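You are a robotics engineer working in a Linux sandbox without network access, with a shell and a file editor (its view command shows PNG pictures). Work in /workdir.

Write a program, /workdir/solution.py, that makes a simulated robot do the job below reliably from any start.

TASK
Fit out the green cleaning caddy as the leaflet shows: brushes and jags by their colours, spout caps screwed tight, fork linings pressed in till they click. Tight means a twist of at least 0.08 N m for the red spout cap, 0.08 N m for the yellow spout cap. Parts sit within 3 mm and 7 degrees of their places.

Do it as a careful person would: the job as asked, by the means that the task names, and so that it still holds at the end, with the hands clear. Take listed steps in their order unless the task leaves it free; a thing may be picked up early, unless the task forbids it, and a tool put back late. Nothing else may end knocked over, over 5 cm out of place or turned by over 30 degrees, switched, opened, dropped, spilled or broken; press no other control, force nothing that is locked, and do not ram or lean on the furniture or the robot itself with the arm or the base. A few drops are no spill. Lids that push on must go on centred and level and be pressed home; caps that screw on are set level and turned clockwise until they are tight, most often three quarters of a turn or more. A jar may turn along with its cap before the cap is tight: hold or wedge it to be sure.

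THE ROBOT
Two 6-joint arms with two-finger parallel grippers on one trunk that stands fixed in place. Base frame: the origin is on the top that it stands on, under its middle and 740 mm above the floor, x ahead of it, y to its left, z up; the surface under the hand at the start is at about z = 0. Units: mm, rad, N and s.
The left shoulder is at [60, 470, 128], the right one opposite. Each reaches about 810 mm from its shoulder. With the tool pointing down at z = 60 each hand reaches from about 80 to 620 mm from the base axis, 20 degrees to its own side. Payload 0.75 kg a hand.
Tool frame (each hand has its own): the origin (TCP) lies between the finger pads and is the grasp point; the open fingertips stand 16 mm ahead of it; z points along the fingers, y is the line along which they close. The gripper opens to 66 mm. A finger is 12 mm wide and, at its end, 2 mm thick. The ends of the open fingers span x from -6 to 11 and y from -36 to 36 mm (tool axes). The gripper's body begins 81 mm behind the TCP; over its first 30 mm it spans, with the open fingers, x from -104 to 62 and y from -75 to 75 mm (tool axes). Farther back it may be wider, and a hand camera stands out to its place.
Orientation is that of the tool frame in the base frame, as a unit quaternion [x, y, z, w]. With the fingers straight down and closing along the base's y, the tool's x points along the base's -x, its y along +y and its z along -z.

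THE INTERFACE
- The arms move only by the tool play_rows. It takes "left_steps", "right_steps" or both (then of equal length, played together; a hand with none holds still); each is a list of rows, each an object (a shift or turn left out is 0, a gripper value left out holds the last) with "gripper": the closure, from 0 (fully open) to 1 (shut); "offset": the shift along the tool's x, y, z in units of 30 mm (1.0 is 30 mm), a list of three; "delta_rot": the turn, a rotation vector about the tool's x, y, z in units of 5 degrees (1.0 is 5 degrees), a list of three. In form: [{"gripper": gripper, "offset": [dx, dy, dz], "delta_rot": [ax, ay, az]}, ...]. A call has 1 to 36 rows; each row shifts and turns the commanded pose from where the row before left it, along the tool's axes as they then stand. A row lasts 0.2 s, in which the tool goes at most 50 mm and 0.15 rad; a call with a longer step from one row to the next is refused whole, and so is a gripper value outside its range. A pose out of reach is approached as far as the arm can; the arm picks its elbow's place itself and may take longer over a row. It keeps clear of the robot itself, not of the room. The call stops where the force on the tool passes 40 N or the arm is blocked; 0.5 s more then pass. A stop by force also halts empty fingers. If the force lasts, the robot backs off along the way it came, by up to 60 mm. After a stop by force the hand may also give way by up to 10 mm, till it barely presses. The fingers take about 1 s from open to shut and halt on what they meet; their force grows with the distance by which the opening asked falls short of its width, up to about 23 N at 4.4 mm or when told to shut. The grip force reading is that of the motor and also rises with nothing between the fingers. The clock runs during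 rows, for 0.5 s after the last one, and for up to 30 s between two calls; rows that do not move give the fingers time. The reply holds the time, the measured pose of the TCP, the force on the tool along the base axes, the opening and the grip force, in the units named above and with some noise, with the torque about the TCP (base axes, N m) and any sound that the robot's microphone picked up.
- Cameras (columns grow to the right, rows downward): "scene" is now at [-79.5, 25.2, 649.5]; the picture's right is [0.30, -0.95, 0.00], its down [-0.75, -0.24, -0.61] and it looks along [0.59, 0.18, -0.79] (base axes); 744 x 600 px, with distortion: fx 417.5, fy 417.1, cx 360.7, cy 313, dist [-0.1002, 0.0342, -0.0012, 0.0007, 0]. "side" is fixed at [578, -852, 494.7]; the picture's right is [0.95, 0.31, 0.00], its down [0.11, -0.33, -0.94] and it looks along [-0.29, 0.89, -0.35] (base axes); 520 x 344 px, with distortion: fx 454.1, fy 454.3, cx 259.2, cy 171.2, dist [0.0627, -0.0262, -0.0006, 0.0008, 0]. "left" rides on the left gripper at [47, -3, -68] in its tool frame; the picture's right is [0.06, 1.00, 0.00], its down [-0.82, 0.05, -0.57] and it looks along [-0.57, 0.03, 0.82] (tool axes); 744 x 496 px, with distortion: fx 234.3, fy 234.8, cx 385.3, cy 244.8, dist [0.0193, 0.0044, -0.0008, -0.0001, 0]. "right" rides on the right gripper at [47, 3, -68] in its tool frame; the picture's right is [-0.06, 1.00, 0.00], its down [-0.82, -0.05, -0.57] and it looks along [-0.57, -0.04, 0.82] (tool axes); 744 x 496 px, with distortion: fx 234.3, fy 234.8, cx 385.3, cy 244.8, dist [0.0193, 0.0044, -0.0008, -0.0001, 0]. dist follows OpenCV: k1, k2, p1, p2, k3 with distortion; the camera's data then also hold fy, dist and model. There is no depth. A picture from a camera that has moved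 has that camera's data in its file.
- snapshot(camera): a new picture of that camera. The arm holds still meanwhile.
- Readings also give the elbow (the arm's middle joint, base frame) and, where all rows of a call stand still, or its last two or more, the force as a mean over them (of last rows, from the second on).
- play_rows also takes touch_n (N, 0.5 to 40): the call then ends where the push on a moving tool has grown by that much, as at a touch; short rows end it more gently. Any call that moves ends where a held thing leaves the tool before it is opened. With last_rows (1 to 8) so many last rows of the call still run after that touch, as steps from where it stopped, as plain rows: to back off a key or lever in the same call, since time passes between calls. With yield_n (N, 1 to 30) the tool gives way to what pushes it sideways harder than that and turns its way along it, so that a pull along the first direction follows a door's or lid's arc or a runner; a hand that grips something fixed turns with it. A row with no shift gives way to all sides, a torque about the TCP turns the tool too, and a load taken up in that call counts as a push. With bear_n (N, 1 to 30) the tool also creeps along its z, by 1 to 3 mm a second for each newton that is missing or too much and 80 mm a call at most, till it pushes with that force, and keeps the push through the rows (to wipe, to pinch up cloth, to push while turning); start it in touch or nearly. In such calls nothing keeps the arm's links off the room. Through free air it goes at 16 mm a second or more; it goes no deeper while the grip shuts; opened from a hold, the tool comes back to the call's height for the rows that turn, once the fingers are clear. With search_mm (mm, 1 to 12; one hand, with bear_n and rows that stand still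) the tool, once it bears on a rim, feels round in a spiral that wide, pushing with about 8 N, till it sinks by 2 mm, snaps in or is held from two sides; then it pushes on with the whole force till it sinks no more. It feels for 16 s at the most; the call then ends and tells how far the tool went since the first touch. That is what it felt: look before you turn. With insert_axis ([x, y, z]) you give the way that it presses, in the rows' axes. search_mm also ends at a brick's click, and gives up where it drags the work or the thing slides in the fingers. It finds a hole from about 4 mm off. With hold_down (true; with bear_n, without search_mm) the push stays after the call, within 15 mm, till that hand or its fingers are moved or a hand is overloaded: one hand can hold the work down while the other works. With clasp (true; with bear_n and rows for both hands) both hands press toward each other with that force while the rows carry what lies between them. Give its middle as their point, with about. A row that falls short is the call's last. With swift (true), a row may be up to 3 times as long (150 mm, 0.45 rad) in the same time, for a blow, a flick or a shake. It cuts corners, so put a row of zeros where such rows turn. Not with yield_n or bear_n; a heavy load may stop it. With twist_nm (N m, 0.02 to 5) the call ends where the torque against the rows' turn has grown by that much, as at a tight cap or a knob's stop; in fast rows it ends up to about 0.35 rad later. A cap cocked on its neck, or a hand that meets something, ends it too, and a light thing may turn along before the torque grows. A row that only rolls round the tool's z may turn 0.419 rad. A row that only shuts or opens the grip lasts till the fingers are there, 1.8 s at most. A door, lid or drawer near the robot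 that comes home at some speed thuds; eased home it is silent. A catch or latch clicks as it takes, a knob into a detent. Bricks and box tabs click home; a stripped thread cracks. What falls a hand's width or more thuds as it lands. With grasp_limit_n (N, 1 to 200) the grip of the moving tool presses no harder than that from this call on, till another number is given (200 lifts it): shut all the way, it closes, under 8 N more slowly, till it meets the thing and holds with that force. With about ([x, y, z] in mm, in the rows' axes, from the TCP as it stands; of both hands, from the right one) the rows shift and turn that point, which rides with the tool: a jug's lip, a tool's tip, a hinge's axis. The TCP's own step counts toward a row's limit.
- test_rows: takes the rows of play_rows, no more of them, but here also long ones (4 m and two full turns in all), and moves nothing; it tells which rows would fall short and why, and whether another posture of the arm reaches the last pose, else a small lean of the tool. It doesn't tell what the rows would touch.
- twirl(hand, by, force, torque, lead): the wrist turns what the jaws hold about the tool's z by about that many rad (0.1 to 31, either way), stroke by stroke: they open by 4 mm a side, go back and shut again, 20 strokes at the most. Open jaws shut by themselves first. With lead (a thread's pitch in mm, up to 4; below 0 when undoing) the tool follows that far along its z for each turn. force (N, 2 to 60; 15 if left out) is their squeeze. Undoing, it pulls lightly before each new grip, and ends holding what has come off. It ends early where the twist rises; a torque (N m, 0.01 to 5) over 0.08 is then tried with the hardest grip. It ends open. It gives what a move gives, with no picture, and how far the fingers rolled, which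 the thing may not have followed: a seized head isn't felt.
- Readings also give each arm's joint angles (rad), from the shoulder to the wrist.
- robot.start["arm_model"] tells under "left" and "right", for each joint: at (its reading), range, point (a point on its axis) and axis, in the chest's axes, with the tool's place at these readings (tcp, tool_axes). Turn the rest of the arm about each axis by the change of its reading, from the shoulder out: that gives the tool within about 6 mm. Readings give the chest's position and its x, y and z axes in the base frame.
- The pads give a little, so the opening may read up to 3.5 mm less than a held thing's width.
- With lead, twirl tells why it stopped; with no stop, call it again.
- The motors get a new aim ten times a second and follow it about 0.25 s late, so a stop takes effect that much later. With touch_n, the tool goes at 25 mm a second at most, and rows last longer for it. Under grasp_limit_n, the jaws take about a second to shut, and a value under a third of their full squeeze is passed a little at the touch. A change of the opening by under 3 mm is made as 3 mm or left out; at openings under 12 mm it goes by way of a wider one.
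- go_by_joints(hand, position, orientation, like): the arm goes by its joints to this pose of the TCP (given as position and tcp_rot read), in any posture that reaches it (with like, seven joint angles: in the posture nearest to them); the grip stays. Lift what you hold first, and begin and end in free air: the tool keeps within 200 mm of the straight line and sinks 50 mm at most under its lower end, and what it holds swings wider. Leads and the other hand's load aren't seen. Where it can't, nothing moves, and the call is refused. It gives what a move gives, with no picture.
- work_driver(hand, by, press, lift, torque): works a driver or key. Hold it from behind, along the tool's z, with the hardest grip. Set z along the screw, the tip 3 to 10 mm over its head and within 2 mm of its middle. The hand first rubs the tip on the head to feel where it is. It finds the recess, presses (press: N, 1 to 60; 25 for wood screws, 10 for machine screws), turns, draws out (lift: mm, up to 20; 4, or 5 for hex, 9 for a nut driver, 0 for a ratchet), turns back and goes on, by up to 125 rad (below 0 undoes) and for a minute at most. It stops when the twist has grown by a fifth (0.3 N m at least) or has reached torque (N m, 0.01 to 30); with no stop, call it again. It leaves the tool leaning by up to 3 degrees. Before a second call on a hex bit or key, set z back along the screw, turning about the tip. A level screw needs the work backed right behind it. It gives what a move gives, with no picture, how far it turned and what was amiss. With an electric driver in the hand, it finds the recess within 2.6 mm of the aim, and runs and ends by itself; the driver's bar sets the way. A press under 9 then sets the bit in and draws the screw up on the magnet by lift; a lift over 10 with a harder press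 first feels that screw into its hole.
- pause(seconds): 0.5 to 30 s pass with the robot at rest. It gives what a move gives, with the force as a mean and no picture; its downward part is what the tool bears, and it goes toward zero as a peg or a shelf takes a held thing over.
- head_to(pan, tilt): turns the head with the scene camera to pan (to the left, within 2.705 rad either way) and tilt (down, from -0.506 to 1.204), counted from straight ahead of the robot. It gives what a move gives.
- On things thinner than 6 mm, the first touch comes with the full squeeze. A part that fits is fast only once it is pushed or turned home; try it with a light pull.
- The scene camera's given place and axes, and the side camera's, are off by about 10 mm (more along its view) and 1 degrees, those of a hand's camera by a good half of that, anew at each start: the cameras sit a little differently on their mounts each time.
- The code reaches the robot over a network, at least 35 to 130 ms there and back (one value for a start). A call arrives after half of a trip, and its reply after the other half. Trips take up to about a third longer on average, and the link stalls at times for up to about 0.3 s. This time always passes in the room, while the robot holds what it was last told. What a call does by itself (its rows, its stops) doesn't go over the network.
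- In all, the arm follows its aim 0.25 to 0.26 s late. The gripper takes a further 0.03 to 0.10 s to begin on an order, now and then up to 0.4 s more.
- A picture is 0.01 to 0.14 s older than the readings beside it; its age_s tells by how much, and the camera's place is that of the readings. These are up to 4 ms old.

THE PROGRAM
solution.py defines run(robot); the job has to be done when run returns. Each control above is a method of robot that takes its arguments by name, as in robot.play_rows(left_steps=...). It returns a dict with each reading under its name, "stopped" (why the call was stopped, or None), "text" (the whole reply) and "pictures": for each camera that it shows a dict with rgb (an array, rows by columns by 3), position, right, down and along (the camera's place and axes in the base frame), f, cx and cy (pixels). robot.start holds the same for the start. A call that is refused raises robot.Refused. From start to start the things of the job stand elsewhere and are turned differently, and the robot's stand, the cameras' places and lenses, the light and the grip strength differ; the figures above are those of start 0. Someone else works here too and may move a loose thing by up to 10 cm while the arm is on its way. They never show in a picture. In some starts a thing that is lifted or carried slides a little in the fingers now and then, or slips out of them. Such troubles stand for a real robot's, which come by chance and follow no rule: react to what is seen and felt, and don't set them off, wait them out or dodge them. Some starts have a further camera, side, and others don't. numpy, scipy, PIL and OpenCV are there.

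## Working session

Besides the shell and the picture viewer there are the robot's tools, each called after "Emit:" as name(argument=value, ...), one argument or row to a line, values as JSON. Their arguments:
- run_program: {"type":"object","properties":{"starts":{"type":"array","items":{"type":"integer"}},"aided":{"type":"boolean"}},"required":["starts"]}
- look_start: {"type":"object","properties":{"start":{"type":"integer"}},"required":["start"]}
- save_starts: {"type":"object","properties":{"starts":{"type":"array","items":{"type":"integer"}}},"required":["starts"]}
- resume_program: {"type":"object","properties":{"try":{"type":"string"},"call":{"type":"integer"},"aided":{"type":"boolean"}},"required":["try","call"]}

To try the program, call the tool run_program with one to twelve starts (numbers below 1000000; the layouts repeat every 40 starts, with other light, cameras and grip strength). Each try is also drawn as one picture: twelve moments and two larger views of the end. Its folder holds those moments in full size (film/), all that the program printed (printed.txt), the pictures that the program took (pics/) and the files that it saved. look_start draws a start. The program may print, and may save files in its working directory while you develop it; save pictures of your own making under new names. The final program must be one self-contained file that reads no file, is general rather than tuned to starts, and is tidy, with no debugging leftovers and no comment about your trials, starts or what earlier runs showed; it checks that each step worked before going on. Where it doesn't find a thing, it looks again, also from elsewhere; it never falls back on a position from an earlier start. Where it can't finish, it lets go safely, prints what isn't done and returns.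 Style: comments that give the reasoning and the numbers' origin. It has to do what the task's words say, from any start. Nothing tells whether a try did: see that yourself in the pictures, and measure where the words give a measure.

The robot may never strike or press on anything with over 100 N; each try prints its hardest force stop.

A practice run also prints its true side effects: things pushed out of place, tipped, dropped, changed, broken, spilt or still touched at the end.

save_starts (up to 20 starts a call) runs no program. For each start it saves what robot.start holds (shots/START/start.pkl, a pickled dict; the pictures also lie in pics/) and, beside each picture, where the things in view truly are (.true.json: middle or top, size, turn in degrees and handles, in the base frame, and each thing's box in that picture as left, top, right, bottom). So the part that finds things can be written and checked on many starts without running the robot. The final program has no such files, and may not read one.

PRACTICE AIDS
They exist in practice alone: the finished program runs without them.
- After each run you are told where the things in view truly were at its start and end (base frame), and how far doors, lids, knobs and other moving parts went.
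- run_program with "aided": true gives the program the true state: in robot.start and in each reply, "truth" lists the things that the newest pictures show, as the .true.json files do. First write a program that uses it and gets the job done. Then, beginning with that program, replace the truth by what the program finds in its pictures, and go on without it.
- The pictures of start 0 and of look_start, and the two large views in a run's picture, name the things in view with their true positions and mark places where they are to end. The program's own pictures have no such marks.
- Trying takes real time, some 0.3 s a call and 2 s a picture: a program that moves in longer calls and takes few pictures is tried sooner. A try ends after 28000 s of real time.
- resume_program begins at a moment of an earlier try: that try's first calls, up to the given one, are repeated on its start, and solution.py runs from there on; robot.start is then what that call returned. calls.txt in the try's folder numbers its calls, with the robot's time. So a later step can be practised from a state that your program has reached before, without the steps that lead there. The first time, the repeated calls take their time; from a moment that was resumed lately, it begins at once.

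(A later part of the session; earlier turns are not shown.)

```bash
cd /workdir && cat src/30_pictures.py src/40_hand.py src/45_models.py
```

```text
# ======================================================================================
# Pictures, and fitting a solid's edges to them
# ======================================================================================

class View:
    """An undistorted picture with its camera's pose (x right, y down, z along the view)."""

    def __init__(self, picture):
        rgb = np.asarray(picture["rgb"])[..., :3]
        self.f, self.centre = float(picture["f"]), np.array([picture["cx"], picture["cy"]], float)
        lens = np.array([[self.f, 0, self.centre[0]], [0, picture.get("fy", self.f), self.centre[1]], [0, 0, 1]])
        ideal = np.array([[self.f, 0, self.centre[0]], [0, self.f, self.centre[1]], [0, 0, 1]])
        self.size = np.array(rgb.shape[1::-1])
        xs, ys = cv2.initUndistortRectifyMap(lens, np.asarray(picture.get("dist", np.zeros(5)), float), None,
                                             ideal, tuple(self.size), cv2.CV_32FC1)
        self.rgb = cv2.remap(rgb, xs, ys, cv2.INTER_CUBIC, borderMode=cv2.BORDER_REPLICATE)
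        self.valid = (np.minimum(xs, ys) > 3) & (xs < self.size[0] - 4) & (ys < self.size[1] - 4)
        axes = np.array([picture["right"], picture["down"], picture["along"]], float).T
        self.camera = shift(*picture["position"])
        self.camera[:3, :3] = Rotation.from_matrix(axes).as_matrix()
        self.blockers = []  # (solid, pose in the camera's frame) of what rides with the camera

    def pixels(self, local):
        """Pixels of points given in the camera's frame."""
        return self.centre + self.f * local[..., :2] / np.maximum(local[..., 2:], 1.0)

    def project(self, points):
        return self.pixels(apply(inv(self.camera), points))

    def rays(self, uv):
        uv = np.asarray(uv, float)
        local = np.concatenate([(uv - self.centre) / self.f, np.ones(uv.shape[:-1] + (1,))], -1)
        return unit(local @ self.camera[:3, :3].T)

    def on_level(self, uv, z):
        """Where the rays through these pixels meet the level z."""
        rays = self.rays(uv)
        return self.camera[:3, 3] + rays * (z - self.camera[2, 3]) / np.minimum(rays[..., 2:], -1e-3)

    def shows(self, points, others=(), margin=1.0):
        """Which points lie in the picture with nothing known in front of them."""
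        local = apply(inv(self.camera), points)
        u, v = np.round(np.clip(self.pixels(local), 0, self.size - 1)).astype(int).T
        shown = (local[:, 2] > 15) & self.valid[v, u]
        for solid, pose in [(s, self.camera @ T) for s, T in self.blockers] + list(others):
            if shown.any():
                back = inv(pose)
                shown[shown] = ~solid.hides(apply(back, self.camera[:3, 3]), apply(back, points[shown]), margin)
        return shown

    def sample(self, uv, image=None):
        """The picture's values at a two-dimensional array of pixels."""
        uv = uv.astype(np.float32)
        return cv2.remap(self.rgb if image is None else image, uv[..., 0], uv[..., 1], cv2.INTER_LINEAR,
                         borderMode=cv2.BORDER_REPLICATE).astype(np.float32)

    def edge_distance(self):
        """For each of 8 directions, every pixel's distance to the nearest edge running that way."""
        smooth = cv2.GaussianBlur(self.rgb.astype(np.float32), (0, 0), 0.8)
        dx, dy = (cv2.Sobel(smooth, cv2.CV_32F, *d, scale=0.25) for d in ((1, 0), (0, 1)))
        xx, yy, xy = (dx * dx).sum(2), (dy * dy).sum(2), (dx * dy).sum(2)
        normal = 0.5 * np.arctan2(2 * xy, xx - yy)
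        contrast = 1000 * np.sqrt(xx + yy) / (smooth.mean(2) + 40)
        thin = cv2.Canny(*((contrast * f(normal)).astype(np.int16) for f in (np.cos, np.sin)), 50, 80, L2gradient=True)
        thin = (thin > 0) & self.valid
        index = normal * 8 / np.pi
        maps = [cv2.distanceTransform((~(thin & (np.abs((index - k + 4) % 8 - 4) < 1))).view(np.uint8), cv2.DIST_L2, 3)
                for k in range(8)]
        return np.minimum(np.array(maps) * 8, 255).astype(np.uint8)  # in eighths of a pixel

    def on_edges(self, uv, across, blur):
        """How well samples (the last axis) lie on edges of their own direction, from 0 to 1."""
        index = np.round(np.arctan2(across[:, 1], across[:, 0]) * 8 / np.pi).astype(int) % 8
        u, v = (np.clip(uv[..., k] + 0.5, 0, self.size[k] - 1).astype(int) for k in (0, 1))
        return np.exp(-0.5 * (np.arange(256) / 8 / blur) ** 2).astype(np.float32)[self.edge_distance[index, v, u]]


class Outline:
    """The edge samples of a solid that a view should show, and the edges found across them."""

    def __init__(self, view, solid, pose, others=(), limit=400):
        self.view = view
        shown = solid.seen_from(apply(inv(pose), view.camera[:3, 3]))
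        shown = shown[view.shows(apply(pose, solid.points[shown]), others)]
        ends = [view.project(apply(pose, solid.points[shown] + s * solid.tangents[shown] * solid.lengths[shown, None]))
                for s in (-0.5, 0.5)]
        # Samples are thinned to an even pitch in the picture, 3 px at the closest.
        run = np.cumsum(np.minimum(np.linalg.norm(ends[1] - ends[0], axis=1), 8.0))
        pitch = max(3.0, run[-1] / limit) if len(run) else 1.0
        keep = np.diff(np.floor(run / pitch), prepend=0) > 0
        self.index = shown[keep]
        self.points = solid.points[self.index]
        self.uv = (ends[0] + ends[1])[keep] / 2
        self.along = unit((ends[1] - ends[0])[keep])
        self.across = self.along[:, ::-1] * (1, -1)

    def scan(self, reach):
        """Contrast across each sample, pixel by pixel out to reach, relative to the brightness."""
        self.offsets = np.arange(-reach, reach + 1.0)
        line = self.uv[:, None] + self.across[:, None] * np.arange(-reach - 1, reach + 2.0)[:, None]
        colours = np.mean([self.view.sample(line + s * self.along[:, None]) for s in (-1.5, -0.5, 0.5, 1.5)], 0)
        self.slope = np.linalg.norm(colours[:, 2:] - colours[:, :-2], axis=2)
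        self.contrast = self.slope / (colours[:, 1:-1].mean(2) + 40)

    def peaks(self):
        """The edges along each scan: their offsets to a fraction of a pixel, and their weights."""
        left, middle, right = self.slope[:, :-2], self.slope[:, 1:-1], self.slope[:, 2:]
        is_peak = (middle > left) & (middle >= right)
        fraction = (right - left) / np.maximum(2 * (2 * middle - left - right), 1e-6)
        return self.offsets[1:-1] + np.where(is_peak, fraction, 0), is_peak * edge_weight(self.contrast[:, 1:-1])

    def best_shift(self, reach):
        """The shift in the picture that puts most samples on an edge."""
        self.scan(int(reach * 1.42) + 1)
        grid = np.array(list(itertools.product(range(-reach, reach + 1), repeat=2)))
        columns = np.round(grid @ self.across.T - self.offsets[0]).astype(int)
        support = edge_weight(self.contrast)[np.arange(len(self.uv)), columns].mean(1)
        return grid[np.argmax(support * (1 - 0.1 * (grid ** 2).sum(1) / reach ** 2))]

    def misses(self, pose):
        """How far each sample lies across its scan when the solid has this pose."""
        return ((self.view.project(apply(pose, self.points)) - self.uv) * self.across).sum(1)


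def edge_weight(contrast):
    """Grain reaches a contrast of about 0.04; from 0.3 on an edge is beyond doubt."""
    return np.sqrt(np.clip((contrast - 0.04) / 0.26, 0, 1))


class Fit:
    """The pose place(x) of a solid that best explains the edges in some views.

    `sights` pairs each view with the solid as it is to be seen there, `spread` is the expected
    size of each parameter, and `search` is how many pixels the first guess may be off.
    """

    EDGE_NOISE = 0.5  # px; more than the scatter of one sample, since neighbours err together

    def __init__(self, sights, place, spread, others=(), search=0, reaches=(6, 4, 3), limit=400):
        self.place, self.spread = place, np.asarray(spread, float)
        self.x = np.zeros(len(self.spread))
        self.information = np.zeros((len(self.x), len(self.x)))
        self.support, self.count = 0.0, 0
        for reach in ([-search] if search else []) + list(reaches):
            self.outlines = [Outline(view, solid, place(self.x), others, limit) for view, solid in sights]
            self.outlines = [outline for outline in self.outlines if len(outline.uv) >= 6]
            if not self.outlines:
                self.support, self.count = 0.0, 0
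                break
            if reach < 0:
                wanted = np.concatenate([o.across @ o.best_shift(search) for o in self.outlines])
                self._solve(wanted[:, None], np.ones((len(wanted), 1)), [np.inf] * 2, 0.05)
                continue
            for outline in self.outlines:
                outline.scan(reach + 1)
            offsets, weights = map(np.vstack, zip(*(outline.peaks() for outline in self.outlines)))
            self._solve(offsets, weights, np.geomspace(reach * 0.7, max(0.6, reach * 0.2), 4), 1.0)
        self.pose = place(self.x)

    def _misses(self, x):
        pose = self.place(x)
        return np.concatenate([outline.misses(pose) for outline in self.outlines])

    def _solve(self, offsets, weights, scales, trust):
        """Gauss-Newton steps; each sample follows the likeliest edge within a shrinking scale."""
        now = self._misses(self.x)
        slopes = np.array([(self._misses(self.x + d) - now) / d.sum() for d in np.diag(self.spread * 0.01)]).T
        rows, prior = np.arange(len(now)), np.diag(self.spread ** -2.0)
        for scale in scales:
            likely = weights * np.exp(-0.5 * ((offsets - now[:, None]) / scale) ** 2)
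            choice = likely.argmax(1)
            weight = likely[rows, choice] * trust / self.EDGE_NOISE ** 2
            self.information = slopes.T @ (slopes * weight[:, None])
            pull = slopes.T @ (weight * (offsets[rows, choice] - now)) - prior @ self.x
            self.x = self.x + np.linalg.solve(self.information + prior, pull)
            now = self._misses(self.x)
        self.hits = (weights * (np.abs(offsets - now[:, None]) < 1.0)).max(1)
        self.support, self.count = self.hits.mean(), len(now)
# ======================================================================================
# The gripper's shape, measured in the hand cameras' pictures (tool frame)
# ======================================================================================

class Setback(Exception):
    """A step did not come off; the job looks again and has another go at it."""


def finger_lines(width):
    """Stretches of the fingers' outline as their own camera sees it, y counted out from the pad."""
    stretches = [((14.56, 15.5, -15), (8.38, 1.8, 16), -0.45, 0.93), ((8.04, 0, 16.08), (-1.56, 0, 16.19), 0.15, 0.85),
                 ((-1.56, 0, 16.19), (-21.69, 5.56, -40), 0.05, 1.1), ((-8.89, 19.85, -30), (-0.15, 9.75, -5), -0.2, 0.2),
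                 ((3.11, 1.87, -5), (10.19, 6.34, -43.7), 0.65, 0.93)]
    marks = []
    for side in (1, -1):
        for a, b, *ends in stretches:
            points = np.add(a, np.outer(ends[::side], np.subtract(b, a))) + (0, width / 2, 0)
            marks.append(Mark(points * (1, side, 1), (0.57, 0, -0.82)))
    return Solid([box((0, 1), (0, 1), (-300, -299))], marks, spacing=1.0)


@functools.lru_cache(maxsize=None)
def fingers(width):
    """Both fingers, a little generous, for what they hide in a picture."""
    blade = [(9, 0, 17), (-2, 0, 17), (9, 2.5, 17), (-2, 2.5, 17), (22, 25, -45), (26, 5, -45), (-24, 5, -45), (-22, 25, -45)]
    root = list(itertools.product((-26, 30), (5, 32), (-40, -66)))
    return Solid([Piece(np.add(corners, (0, width / 2, 0)) * (1, side, 1))
                  for corners in (blade, root) for side in (1, -1)], spacing=50)
# ======================================================================================
# The things of the job. Sizes are fitted to close pictures from the hand cameras.
# ======================================================================================

MAT = 12.0  # the mat's top over the table
DECK = 42.0  # the caddy's deck over the table
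END_TOP = 62.1  # the top of the caddy's two end blocks


def caddy_outline():
    """The caddy's edges, in its own frame: origin on the table under its middle, y along it."""
    pieces = [box((-72, 72), (-150, 150), (MAT, DECK), "green"), lathe([(2.6, DECK), (2.6, 62.8)], at=(42, 45), sides=12)]
    marks = [rectangle((-32, 75), (57.2, 106.2), DECK), rectangle((-30, -102), (35.2, 35.2), DECK),
             rectangle((38, -40), (45.2, 45.2), DECK), ring(25.6, DECK, (-36, -28), 48), ring(4.4, DECK, (42, 105), 16)]
    for side in (1, -1):
        pieces.append(box((-74.6, 74.6), (145.3 * side, 178.5 * side), (MAT, END_TOP), "green", bevel=2.35))
        pieces.append(box((70.7 * side, 74.7 * side), (-150, 150), (MAT, 48.6), "green"))
        marks.append(rectangle((0, 162 * side), (70.8, 16.8), END_TOP))
    return Solid(pieces, [Mark(points, EZ) for points in marks], rounded=True)


CADDY = caddy_outline()
```

```bash
cd /workdir && cat src/50_arms.py src/55_survey.py
```

```text
# ======================================================================================
# One arm: its readings, its moves and its camera
# ======================================================================================

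FULL_OPENING = 66.0


def pose_of(position, quaternion):
    T = shift(*position)
    T[:3, :3] = Rotation.from_quat(quaternion).as_matrix()
    return T


def eased(count):
    """Fractions of a move, row by row, that start and end gently."""
    speeds = np.minimum(np.minimum(np.arange(count), np.arange(count)[::-1]) + 1.0, 3)
    return np.cumsum(speeds) / speeds.sum()


class Arm:
    """Poses handed to an Arm are true ones: it adds its joints' zero errors to what they read."""

    ROW_MM, ROW_RAD = 44.0, 0.13  # within a row's limits, with room for the lead
    MOST_ROWS = 36

    def __init__(self, robot, hand):
        self.robot, self.hand = robot, hand
        self.offset = np.zeros(6)  # true joint angles less their readings
        self.bias = np.zeros(6)  # the lead that this arm has turned out to need beyond lead()
        self.held, self.grip = None, None  # the part in the fingers, and its pose in the tool's frame
        self.read(robot.start)
        self.aim = forward(hand, self.q)
        self.told_mount = inv(self.aim) @ View(robot.start["pictures"][hand]).camera
        self.mount = self.told_mount

    def read(self, reply):
        """Takes the readings; the pose's digits sharpen the joint angles, which come in mrad."""
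        self.reply = reply
        q = np.delete(reply[self.hand + "_joint angles"], 2) * JOINT_SIGNS[self.hand]
        told = pose_of(reply[self.hand + "_position"], reply[self.hand + "_tcp_rot"])
        weight = 0.0003 / np.array([0.08] * 3 + [0.0006] * 3)
        J = jacobian(self.hand, q) * weight[:, None]
        self.q = q + np.linalg.solve(J.T @ J + np.eye(6), J.T @ (difference(told, forward(self.hand, q)) * weight))
        self.width = reply[self.hand + "_grip_width"]
        self.force = np.array(reply[self.hand + "_contact_force"])

    @property
    def joints(self):
        return self.q + self.offset

    @property
    def tool(self):
        return forward(self.hand, self.joints)

    def call(self, control, **arguments):
        reply = getattr(self.robot, control)(**arguments)
        self.read(reply)
        if reply["stopped"]:
            self.aim = forward(self.hand, self.q)  # a stop leaves the arm aiming where it is
        return reply

    def rows(self, rows, **options):
        return self.call("play_rows", **{self.hand + "_steps": rows}, **options)

    def play(self, aims, still=0, **options):
        """Takes the motors' aim through these poses; returns the last reply."""
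        rows = []
        for aim in aims:
            v = unstep(inv(self.aim) @ aim)
            count = int(max(np.linalg.norm(v[:3]) / 49, np.linalg.norm(v[3:]) / 0.148)) + 1
            for k in range(count):
                row = unstep(inv(step(v * k / count)) @ step(v * (k + 1) / count))
                rows.append({"offset": (row[:3] / 30).tolist(), "delta_rot": (row[3:] / (5 * DEG)).tolist()})
            self.aim = aim
        rows += [{} for _ in range(still)]
        for first in range(0, len(rows), self.MOST_ROWS):
            reply = self.rows(rows[first:first + self.MOST_ROWS], **options)
            if reply["stopped"]:
                break
        return reply

    def follow(self, path, free=True, **options):
        """Moves through true joint angles, one set a row. Free moves teach the arm its bias."""
        aims, last, heading = [], self.joints, np.zeros(6)
        for q in path:
            heading = np.clip(heading + (q - last) / 0.002, -1, 1)
            aims.append(forward(self.hand, q - self.offset + lead(q, heading) + self.bias))
            last = q
        reply = self.play(aims, **options)
        if free and not reply["stopped"]:
            self.bias = np.clip(self.bias + 0.4 * np.clip(last - self.joints, -0.012, 0.012), -0.03, 0.03)
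        return reply

    def paced(self, path, row_mm):
        """Joint angles row by row along a finely given path."""
        tools = forward(self.hand, path)
        turned = np.einsum("nij,nij->n", tools[1:, :3, :3], tools[:-1, :3, :3])
        cost = np.maximum(np.linalg.norm(np.diff(tools[:, :3, 3], axis=0), axis=1) / row_mm,
                          np.arccos(np.clip((turned - 1) / 2, -1, 1)) / (self.ROW_RAD * min(1, row_mm / 15)))
        run = np.r_[0, np.cumsum(cost + 1e-9)]
        count = int(np.ceil(run[-1] + min(2, run[-1])))
        return np.array([np.interp(eased(count) * run[-1], run, joint) for joint in path.T]).T

    def line(self, target, row_mm=20.0, **options):
        """Moves the tool straight to a pose."""
        here = self.tool
        way = difference(target, here)
        path = inverse(self.hand, np.array([nudged(here, way * s) for s in np.linspace(0, 1, 25)]))
        if np.isnan(path).any():
            raise Setback("a pose is out of reach")
        return self.follow(self.paced(path, row_mm), **options)

    def settle(self, target, within=1.0, point=(0, 0, 0), tries=4):
        """Repeats a short move until a point of the tool has come that close to where it belongs."""
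        for _ in range(tries):
            if np.linalg.norm(apply(self.tool, point) - apply(target, point)) < within:
                return
            self.follow([inverse(self.hand, target)], still=1)

    def anchor(self):
        """Tells the arm its aim outright. Rows only add to the aim, so it drifts after stops."""
        self.aim = forward(self.hand, self.q + lead(self.q, 0) + self.bias)
        self.call("go_by_joints", hand=self.hand, position=self.aim[:3, 3].tolist(),
                  orientation=Rotation.from_matrix(self.aim[:3, :3]).as_quat().tolist(),
                  like=np.insert(self.q * JOINT_SIGNS[self.hand], 2, 0).tolist())

    def open_to(self, width, **options):
        return self.rows([{"gripper": float(np.clip(1 - width / FULL_OPENING, 0, 1))}], **options)

    def look(self):
        """A picture from the hand's camera, placed where that camera truly is."""
        view = View(self.robot.snapshot(camera=self.hand)["pictures"][self.hand])
        q = inverse(self.hand, view.camera @ inv(self.told_mount))
        if np.abs(q - self.q).max() < 0.05:
            self.q = q  # the picture's pose is newer and finer than the last readings
        view.hand, view.q = self.hand, self.q
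        view.camera = self.tool @ self.mount
        view.blockers = [(fingers(round(self.width)), inv(self.mount))]
        return view

    def calibrate_mount(self, view):
        """Finds how the camera sits on the hand from the outline of the open fingers."""
        solid = finger_lines(FULL_OPENING)
        view.camera, view.blockers = self.told_mount, []
        outline = Outline(view, solid, np.eye(4), limit=80)
        brightness = np.log(cv2.GaussianBlur(view.rgb.astype(np.float32).mean(2), (0, 0), 1.5) + 10)
        points, best = apply(inv(view.camera), outline.points), np.zeros(3)
        for pitch, count in (((2, 2, 3), 8), ((0.7, 0.7, 1), 3)):
            grid = best + np.array(list(itertools.product(range(-count, count + 1), repeat=3))) * pitch
            uv = view.pixels(points - grid[:, None])
            inner, outer = (view.sample(uv + side * outline.across, brightness) for side in (4, -4))
            best = grid[np.clip(inner - outer, -0.7, 0.7).mean(1).argmin()]  # dark inside, light outside
        view.camera = camera = view.camera @ shift(*best)
        fit = Fit([(view, solid)], lambda x: camera @ step(x) @ inv(camera), [3] * 3 + [0.01] * 3, reaches=(8, 6, 4, 3))
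        self.mount = inv(fit.pose) @ camera
        return fit
# ======================================================================================
# The arms' zero errors and the caddy's place, from the hand cameras' views of the caddy
# ======================================================================================

def locate_roughly(view, solid, pose, span, pitch, blur):
    """The pose near the given one, as if the camera were turned by up to span, that best fits."""
    outline = Outline(view, solid, pose, limit=150)
    if len(outline.uv) < 30:
        return pose
    points = apply(inv(view.camera) @ pose, outline.points).astype(np.float32)
    grid = np.array(list(itertools.product(np.arange(-span, span + 1e-6, pitch), repeat=3)))
    turned = points @ Rotation.from_rotvec(grid).as_matrix().astype(np.float32).transpose(0, 2, 1)
    best = grid[view.on_edges(view.pixels(turned), outline.across, blur).mean(1).argmax()]
    return view.camera @ turn(best) @ inv(view.camera) @ pose


def fit_freely(view, solid, pose, spread, others=(), **options):
    return Fit([(view, solid)], lambda x: nudged(pose, x), spread, others, **options)


class Survey:
    """Nearly all of the gap between readings and truth is one constant error in each joint.

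    Every view of the caddy tells where the camera was, relative to the caddy, so a handful of
    views in different postures gives those errors; about 0.5 mm and 0.2 degrees remain.
    """

    OFFSET_SPREAD = np.array([1.2, 0.8, 0.8, 3.5, 1.6, 3.0]) * DEG
    REMAINDER = np.array([0.6] * 3 + [0.2 * DEG] * 3)

    def __init__(self, arms, caddy):
        self.arms, self.first_guess, self.caddy, self.sightings = arms, caddy, caddy, []
        self.x = np.zeros(15)

    def sight(self, view, others=()):
        """Fits the caddy in a hand camera's view and, if it is seen well, improves the estimate."""
        known = sum(hand == view.hand for hand, *_ in self.sightings)
        nudges = [(0, 0, 0)] + [tuple(d) for d in np.vstack([np.eye(3), -np.eye(3)]) * (8 if known < 2 else 3)]
        best = None
        for nudge in nudges:
            guess = locate_roughly(view, CADDY, shift(*nudge) @ self.caddy, *((9 * DEG, DEG, 4) if known < 2 else (2 * DEG, 0.4 * DEG, 2)))
            fit = fit_freely(view, CADDY, guess, [8] * 3 + [0.04] * 3, others, reaches=(10, 8, 6, 4, 3) if known < 2 else (6, 4, 3))
            best = fit if best is None or fit.support > best.support else best
            if best.support > 0.75:
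                break
        if best.support > 0.6 and best.count > 150:
            to_caddy = np.eye(6)  # a turn about the tool moves the caddy's middle as well
            to_caddy[:3, 3:] = np.cross(np.eye(3), best.pose[:3, 3] - self.arms[view.hand].tool[:3, 3]).T
            noise = 4 * np.linalg.inv(best.information + 1e-6 * np.eye(6)) + to_caddy @ np.diag(self.REMAINDER ** 2) @ to_caddy.T
            self.sightings.append((view.hand, view.q, inv(view.camera) @ best.pose, np.linalg.inv(np.linalg.cholesky(noise))))
            self.solve()
            view.camera = self.arms[view.hand].tool @ self.arms[view.hand].mount
        return best

    def misfits(self, x):
        caddy = nudged(self.first_guess, np.r_[x[12:14], 0, 0, 0, x[14]])
        offsets = dict(zip(HANDS, x[:12].reshape(2, 6)))
        return np.concatenate([weight @ difference(forward(hand, q + offsets[hand]) @ self.arms[hand].mount @ seen, caddy)
                               for hand, q, seen, weight in self.sightings])

    def solve(self):
        spread = np.r_[self.OFFSET_SPREAD, self.OFFSET_SPREAD, 10, 10, 1.5 * DEG]
        for round_ in range(4):
            misfit = self.misfits(self.x)
            slopes = np.array([(self.misfits(self.x + d) - misfit) / d.sum() for d in np.diag(spread * 1e-3)]).T
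            # A view that disagrees with the others has locked on to wrong edges and counts less.
            weight = np.repeat(1 / (1 + (round_ > 0) * (misfit.reshape(-1, 6) ** 2).sum(1) / 20), 6)
            self.x -= np.linalg.solve(slopes.T @ (slopes * weight[:, None]) + np.diag(spread ** -2.0),
                                      slopes.T @ (weight * misfit) + self.x / spread ** 2)
        self.caddy = nudged(self.first_guess, np.r_[self.x[12:14], 0, 0, 0, self.x[14]])
        for hand, offset in zip(HANDS, self.x[:12].reshape(2, 6)):
            self.arms[hand].offset = offset.copy()
```

```bash
cd /workdir && cat dev/core.py dev/rec.py dev/ex.py dev/cal5.py dev/v8.py dev/viz.py dev/mont.py dev/tab.py solution.py
```

```text
"""Loads the source modules into one namespace."""
import os
os.environ.setdefault('OPENBLAS_NUM_THREADS','1')
import glob as _g
for _f in sorted(_g.glob('/workdir/src/*.py')):
    exec(compile(open(_f).read(),_f,'exec'))
np.set_printoptions(precision=2,suppress=True,linewidth=170)
"""Recording wrapper round the robot, and a replay of such a record."""
import pickle,time,os,json,glob,numpy as np,cv2
class Rec:
    def __init__(s,robot):
        s._r=robot;s.Refused=robot.Refused;s.start=robot.start;s.n=0;s.f=open('rec.pkl','wb');s.log=open('log.txt','w');s.t=robot.start.get('t',0);s.truth=robot.start.get('truth')
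        s._put(('start',{},robot.start))
    def _put(s,x):
        n,a,r=x
        if isinstance(r,dict):
            r=dict(r);r['pictures']={c:{**p,'rgb':cv2.imencode('.png',np.ascontiguousarray(p['rgb']),[cv2.IMWRITE_PNG_COMPRESSION,1])[1]} for c,p in r.get('pictures',{}).items()}
        pickle.dump((n,a,r),s.f);s.f.flush()
    def note(s,*a): print('%4d %6.1f'%(s.n,s.t),*a,file=s.log,flush=True)
    def __getattr__(s,name):
        def f(**a):
            s.n+=1
            try: r=getattr(s._r,name)(**a)
            except s.Refused as e:
                s._put((name,a,str(e)));s.note('REFUSED',name,e);raise
            s._put((name,a,r));s.t=r.get('t',s.t);s.truth=r.get('truth',s.truth)
            if r.get('stopped'): s.note('STOP',name,r['stopped'])
            return r
        return f
def records(run):
    f=open(run if '/' in run else f'/workdir/runs/{run}/rec.pkl','rb')
    while True:
        try: n,a,r=pickle.load(f)
        except EOFError: return
        yield n,a,r
def decode(r):
    if isinstance(r,dict):
        for p in r['pictures'].values(): p['rgb']=cv2.imdecode(p['rgb'],1)
    return r
class Replay:
    class Refused(Exception): pass
    class End(BaseException): pass
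    def __init__(s,run,upto=10**9):
        s.g=records(run);s.start=decode(next(s.g)[2]);s.n=0;s.t=0;s.truth=s.start.get('truth');s.upto=upto;s.quiet=False
    def note(s,*a):
        if not s.quiet: print('%4d %6.1f'%(s.n,s.t),*a)
    def __getattr__(s,name):
        def f(**a):
            s.n+=1
            x=next(s.g,None)
            if x is None or s.n>s.upto: raise s.End()
            if x[0]!=name: print('diverged at',s.n,name,x[0]);raise s.End()
            if isinstance(x[2],str): raise s.Refused(x[2])
            r=decode(x[2]);s.t=r.get('t',s.t);s.truth=r.get('truth',s.truth)
            if r.get('stopped'): s.note('STOP',name,r['stopped'])
            return r
        return f
"""Helpers for experiments that use the truth."""
from core import *
from rec import *
def truths(robot):
    T={}
    for t in robot.start['truth']: T.setdefault(t['name'],[]).append(t)
    return T
def jmove(arm,T,**k):
    q=inverse(arm.hand,T);assert not np.isnan(q).any() and np.all(q>JOINT_RANGE[:,0]) and np.all(q<JOINT_RANGE[:,1]),(q,T)
    return arm.follow(arm.paced(np.linspace(arm.joints,q,40),arm.ROW_MM),**k)
def at(x,y,z,yaw=0,tilt=0,roll=0): return shift(x,y,z)@rot_z(yaw*DEG)@rot_y(-tilt*DEG)@DOWN@rot_z(roll*DEG)
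def setup(robot,sh,right=True):
    A={h:Arm(robot,h) for h in HANDS};S=Survey(A,shift(311,187+sh,0))
    L,R=A['left'],A['right']
    for a in A.values(): a.anchor()
    def see(a,T,first=False):
        jmove(a,T);v=a.look()
        if first:
            f=a.calibrate_mount(v);robot.note('mount',f.support,unstep(inv(a.told_mount)@a.mount));v.camera=a.tool@a.mount;v.blockers=[(fingers(66),inv(a.mount))]
        f=S.sight(v);robot.note('see',a.hand,'%.2f'%f.support,f.count,difference(a.tool,T)[:3],np.degrees(a.offset),S.caddy[:2,3],a.bias*1000)
    y=187+sh
    see(L,at(370,y+40,230),True)
    for T in(at(330,y+20,130,-90),at(300,y+20,130,70),at(400,y-60,150,0,20),at(310,y+100,150,-60,-20)): see(L,T)
    jmove(L,at(300,420,250))
    y=min(y,215)
    if right:
        see(R,at(330,y-170,220,60,25),True)
        for T in(at(300,y-200,150,-30),at(280,y-190,130,60,35,-90),at(330,y-200,150,-90)):
            if np.isnan(inverse('right',T)).any(): robot.note('skip');continue
            see(R,T)
        jmove(R,at(300,-300,250))
    return A,S
from caddy import *
import json,glob
X=pickle.load(open('/workdir/dev/kin1.pkl','rb'))
def cviews(s):
    i=(0,4,8).index(s)
    for v in views(f'005_start{s}',s,HANDS):
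        h=HANDS.index(v.h);q=inverse(v.h,v.tool)+X[:36].reshape(3,2,6)[i,h]
        v.tool=forward(v.h,q);v.camera=v.tool@v.mount@step(X[48:84].reshape(3,2,6)[i,h]);yield v
def truth(s):
    T={}
    for f in glob.glob(f'/workdir/shots/{s}/pics/*.true.json'):
        for t in json.load(open(f))['things']: T[(t['name'],tuple(t['centre']))]=t
    return list(T.values())
def crops(c,r,V,n=4,size=330,g=.65):
    L=[]
    for v in V:
        if v.shows(np.array([c],float))[0]: L.append((np.linalg.norm(v.camera[:3,3]-c),v))
    L.sort(key=lambda l:l[0]);out=[]
    for d,v in L[:n]:
        p=v.project(np.array(c,float));R=r*v.f/apply(inv(v.camera),c)[2]
        im=draw(v,f=size,crop=(p[0]-R,p[1]-R,p[0]+R,p[1]+R),g=g);cv2.putText(im,'%d/%d %d'%(v.s,v.k,d),(3,15),0,.5,(255,255,0),1);out.append(im)
    return out
from viz import *
from rec import *
def pics(run):
    V=pickle.load(open(f'/workdir/runs/{run}/V.pkl','rb'));N={v[1]:v for v in V};out={}
    for k,(n,a,r) in enumerate(records(run)):
        if k in N:
            v=View(decode(r)['pictures'][a['camera']]);v.camera=N[k][2];v.L,v.R,v.wl,v.wr=N[k][3:];v.h=a['camera'];v.truth=r.get('truth');out[N[k][0]]=v
    return out
from core import *
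from mont import *
def draw(view,fit=None,outlines=(),f=2,crop=None,g=.6,pad=25):
    """overlay of sample points; green where an edge was found"""
    pts=[];k=0
    if fit is not None:
        for o in fit.outlines:
            if o.view is view: pts+=[(p,h) for p,h in zip(view.project(apply(fit.pose,o.points)),fit.hits[k:k+len(o.uv)])]
            k+=len(o.uv)
    for o in outlines: pts+=[(p,-1) for p in o.uv]
    x0,y0,x1,y1=0,0,*view.size
    if crop=='auto' and pts:
        P=np.array([p for p,h in pts]);c=(P.min(0)+P.max(0))/2;r=(P.max(0)-P.min(0)).max()/2+pad
        crop=(c[0]-r,c[1]-r,c[0]+r,c[1]+r)
    if crop is not None and crop!='auto': x0,y0,x1,y1=crop
    if f>30: f=f/(x1-x0)
    M=np.array([[f,0,-x0*f],[0,f,-y0*f]],float)
    im=cv2.warpAffine(gam(view.rgb,g),M,(int(round((x1-x0)*f)),int(round((y1-y0)*f))),flags=cv2.INTER_CUBIC)
    for p,h in pts:
        c=(0,255,255) if h<0 else (0,255,0) if h>.2 else (255,0,0)
        cv2.circle(im,tuple(np.round((p-(x0,y0))*f*16).astype(int)),14,c,-1,cv2.LINE_AA,4)
    return im
def ortho(v,O,a,b,ra,rb,s,grid=10,g=.55,lab=2):
    """picture laid on the plane O+u*a+w*b; u runs right, w runs up"""
    u=np.arange(ra[0],ra[1],1/s);w=np.arange(rb[1],rb[0],-1/s)
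    P=np.asarray(O,float)+u[None,:,None]*np.asarray(a)+w[:,None,None]*np.asarray(b);uv=v.project(P).astype(np.float32)
    im=cv2.remap(gam(v.rgb,g),uv[...,0],uv[...,1],cv2.INTER_CUBIC);o=im.copy()
    for k in range(int(np.ceil(ra[0]/grid)),int(ra[1]/grid)+1):
        x=int(round((k*grid-ra[0])*s));cv2.line(o,(x,0),(x,len(w)),(0,255,255) if k else (255,0,0))
        if k%lab==0: cv2.putText(im,'%g'%(k*grid),(x-8,10),0,.35,(0,0,255));cv2.putText(o,'%g'%(k*grid),(x-8,10),0,.35,(0,0,255))
    for k in range(int(np.ceil(rb[0]/grid)),int(rb[1]/grid)+1):
        y=int(round((rb[1]-k*grid)*s));cv2.line(o,(0,y),(len(u),y),(0,255,255) if k else (255,0,0))
        if k%lab==0: cv2.putText(im,'%g'%(k*grid),(0,y+3),0,.35,(0,0,255));cv2.putText(o,'%g'%(k*grid),(0,y+3),0,.35,(0,0,255))
    return cv2.addWeighted(im,.7,o,.3,0)
import cv2,numpy as np,pickle,sys
def load(run): return pickle.load(open(f'/workdir/runs/{run}/log.pkl','rb'))
def mont(ims,n,out,labels=None):
    H=max(i.shape[0] for i in ims);W=max(i.shape[1] for i in ims)
    o=[]
    for k,i in enumerate(ims):
        c=np.zeros((H,W,3),np.uint8);c[:i.shape[0],:i.shape[1]]=i
        if labels is not None: cv2.putText(c,str(labels[k]),(3,16),0,.55,(255,255,0),2)
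        o.append(c)
    while len(o)%n: o.append(o[0]*0)
    cv2.imwrite('/workdir/pics/'+out+'.png',np.vstack([np.hstack(o[i:i+n]) for i in range(0,len(o),n)])[...,::-1])
def gam(im,g=.7): return (255*(im/255.)**g).astype(np.uint8)
import json,glob,collections
for s in range(40):
    seen={}
    for f in glob.glob(f'shots/{s}/pics/*.true.json'):
        for t in json.load(open(f))['things']: seen[(t['name'],tuple(t['centre']))]=t
    sh=[t['centre'][1] for k,t in seen.items() if k[0]=='caddy fork']; sh=min(sh)-425
    o=[]
    for n,a in(('square solvent bottle','S'),('square oil bottle','O'),('patch tin','T'),('brass rod guide','G'),('orange fork lining','L'),('wooden rod handle','H')):
        for k,t in seen.items():
            if k[0]==n: o.append('%s(%d,%d,%d y%d t%d)'%(a,*t['centre'],t['yaw'],t['tilt']) if a!='H' else 'H%d'%t['centre'][1])
    print(s,sh,' '.join(o))
import sys
sys.path.insert(0,'/workdir/dev')
from ex import *
def run(robot):
    robot=Rec(robot);T=truths(robot);sh=T['red bore brush'][0]['centre'][1]-162
    A,S=setup(robot,sh);L,R=A['left'],A['right']
    def snap(a,tag):
        v=a.look();robot.note('PIC',tag);V.append((tag,robot.n,v.camera,L.tool,R.tool,L.width,R.width))
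    V=[]
    def cam(a,eye,target,up=(0,0,1)):
        z=unit(np.subtract(target,eye));x=unit(np.cross(z,up));C=shift(*eye);C[:3,:3]=np.c_[x,np.cross(z,x),z]
        return C@rot_x(-25*DEG)@inv(a.mount)
    # the right camera looks level along +y; the left hand shows itself and its parts
    jmove(R,cam(R,(300,-130,260),(300,100,260),(-1,0,0)));robot.note(R.tool[:3,3],R.q)
    for yaw in(0,45,90):
        jmove(L,at(300,130,190,-yaw));snap(R,'hand%d'%yaw)
    jmove(L,at(300,130,190,-180+5));snap(R,'hand180')
    jmove(L,at(300,180,220,-90));jmove(R,cam(R,(300,30,270),(300,150,270),(-1,0,0)))
    for w in(66,30,10):
        L.open_to(w);jmove(L,at(300,180,220,-90));snap(R,'fing%d'%w)
    jmove(L,at(300,180,220,0));snap(R,'fingside')
    jmove(R,cam(R,(300,40,175),(300,150,175),(-1,0,0)))
    def show(name,c,top,depth,w,yaw=0,zs=190):
        L.open_to(w);G=at(c[0],c[1],top-depth+16,yaw)@shift(-3,0,0)
        jmove(L,at(300,300,220,yaw));jmove(L,shift(0,0,zs-G[2,3])@G);L.line(shift(0,0,40)@G);L.settle(shift(0,0,40)@G);snap(L,name+' pre')
        L.line(G,8);L.settle(G,1.0);robot.note(name,difference(L.tool,G));L.open_to(0);robot.note('width',L.width);G1=L.tool;snap(L,name+' gripped')
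        L.line(shift(0,0,40)@G,8);L.line(shift(0,0,zs-G[2,3])@G);snap(L,name+' held')
        for y in(0,-90):
            jmove(L,at(300,175 if 'fork' not in name else 200,220,y));snap(R,name+' side%d'%y)
        jmove(L,at(300,300,220,yaw));jmove(L,shift(0,0,zs-G[2,3])@G);L.line(shift(0,0,30)@G);L.settle(shift(0,0,30)@G1,.8);L.line(shift(0,0,16)@G1,6);L.settle(shift(0,0,16)@G1,.6,tries=6);snap(L,name+' over')
        r=L.line(G1,3,free=False,touch_n=5);robot.note(r['text'][:300].replace('\n',' | '),difference(L.tool,G1))
        if L.tool[2,3]-G1[2,3]>3:
            r=L.rows([{}]*4,bear_n=6,search_mm=4);robot.note(r['text'][:400].replace('\n',' | '),difference(L.tool,G1))
        snap(L,name+' back');L.open_to(w);L.line(shift(0,0,zs-G[2,3])@G);L.anchor()
    if sh==50:
        for n in('red bore brush','blue patch jag','yellow bore brush'):
            t=T[n][0];show(n,t['centre'],t['foot_top_z'][1],22,30)
    else:
        for n in('blue bore brush','red patch jag','yellow patch jag'):
            t=T[n][0];show(n,t['centre'],t['foot_top_z'][1],22,30)
    t=T['caddy fork'][0];show('fork',t['centre'],155,55,40,zs=215)
    pickle.dump(V,open('V.pkl','wb'))
```

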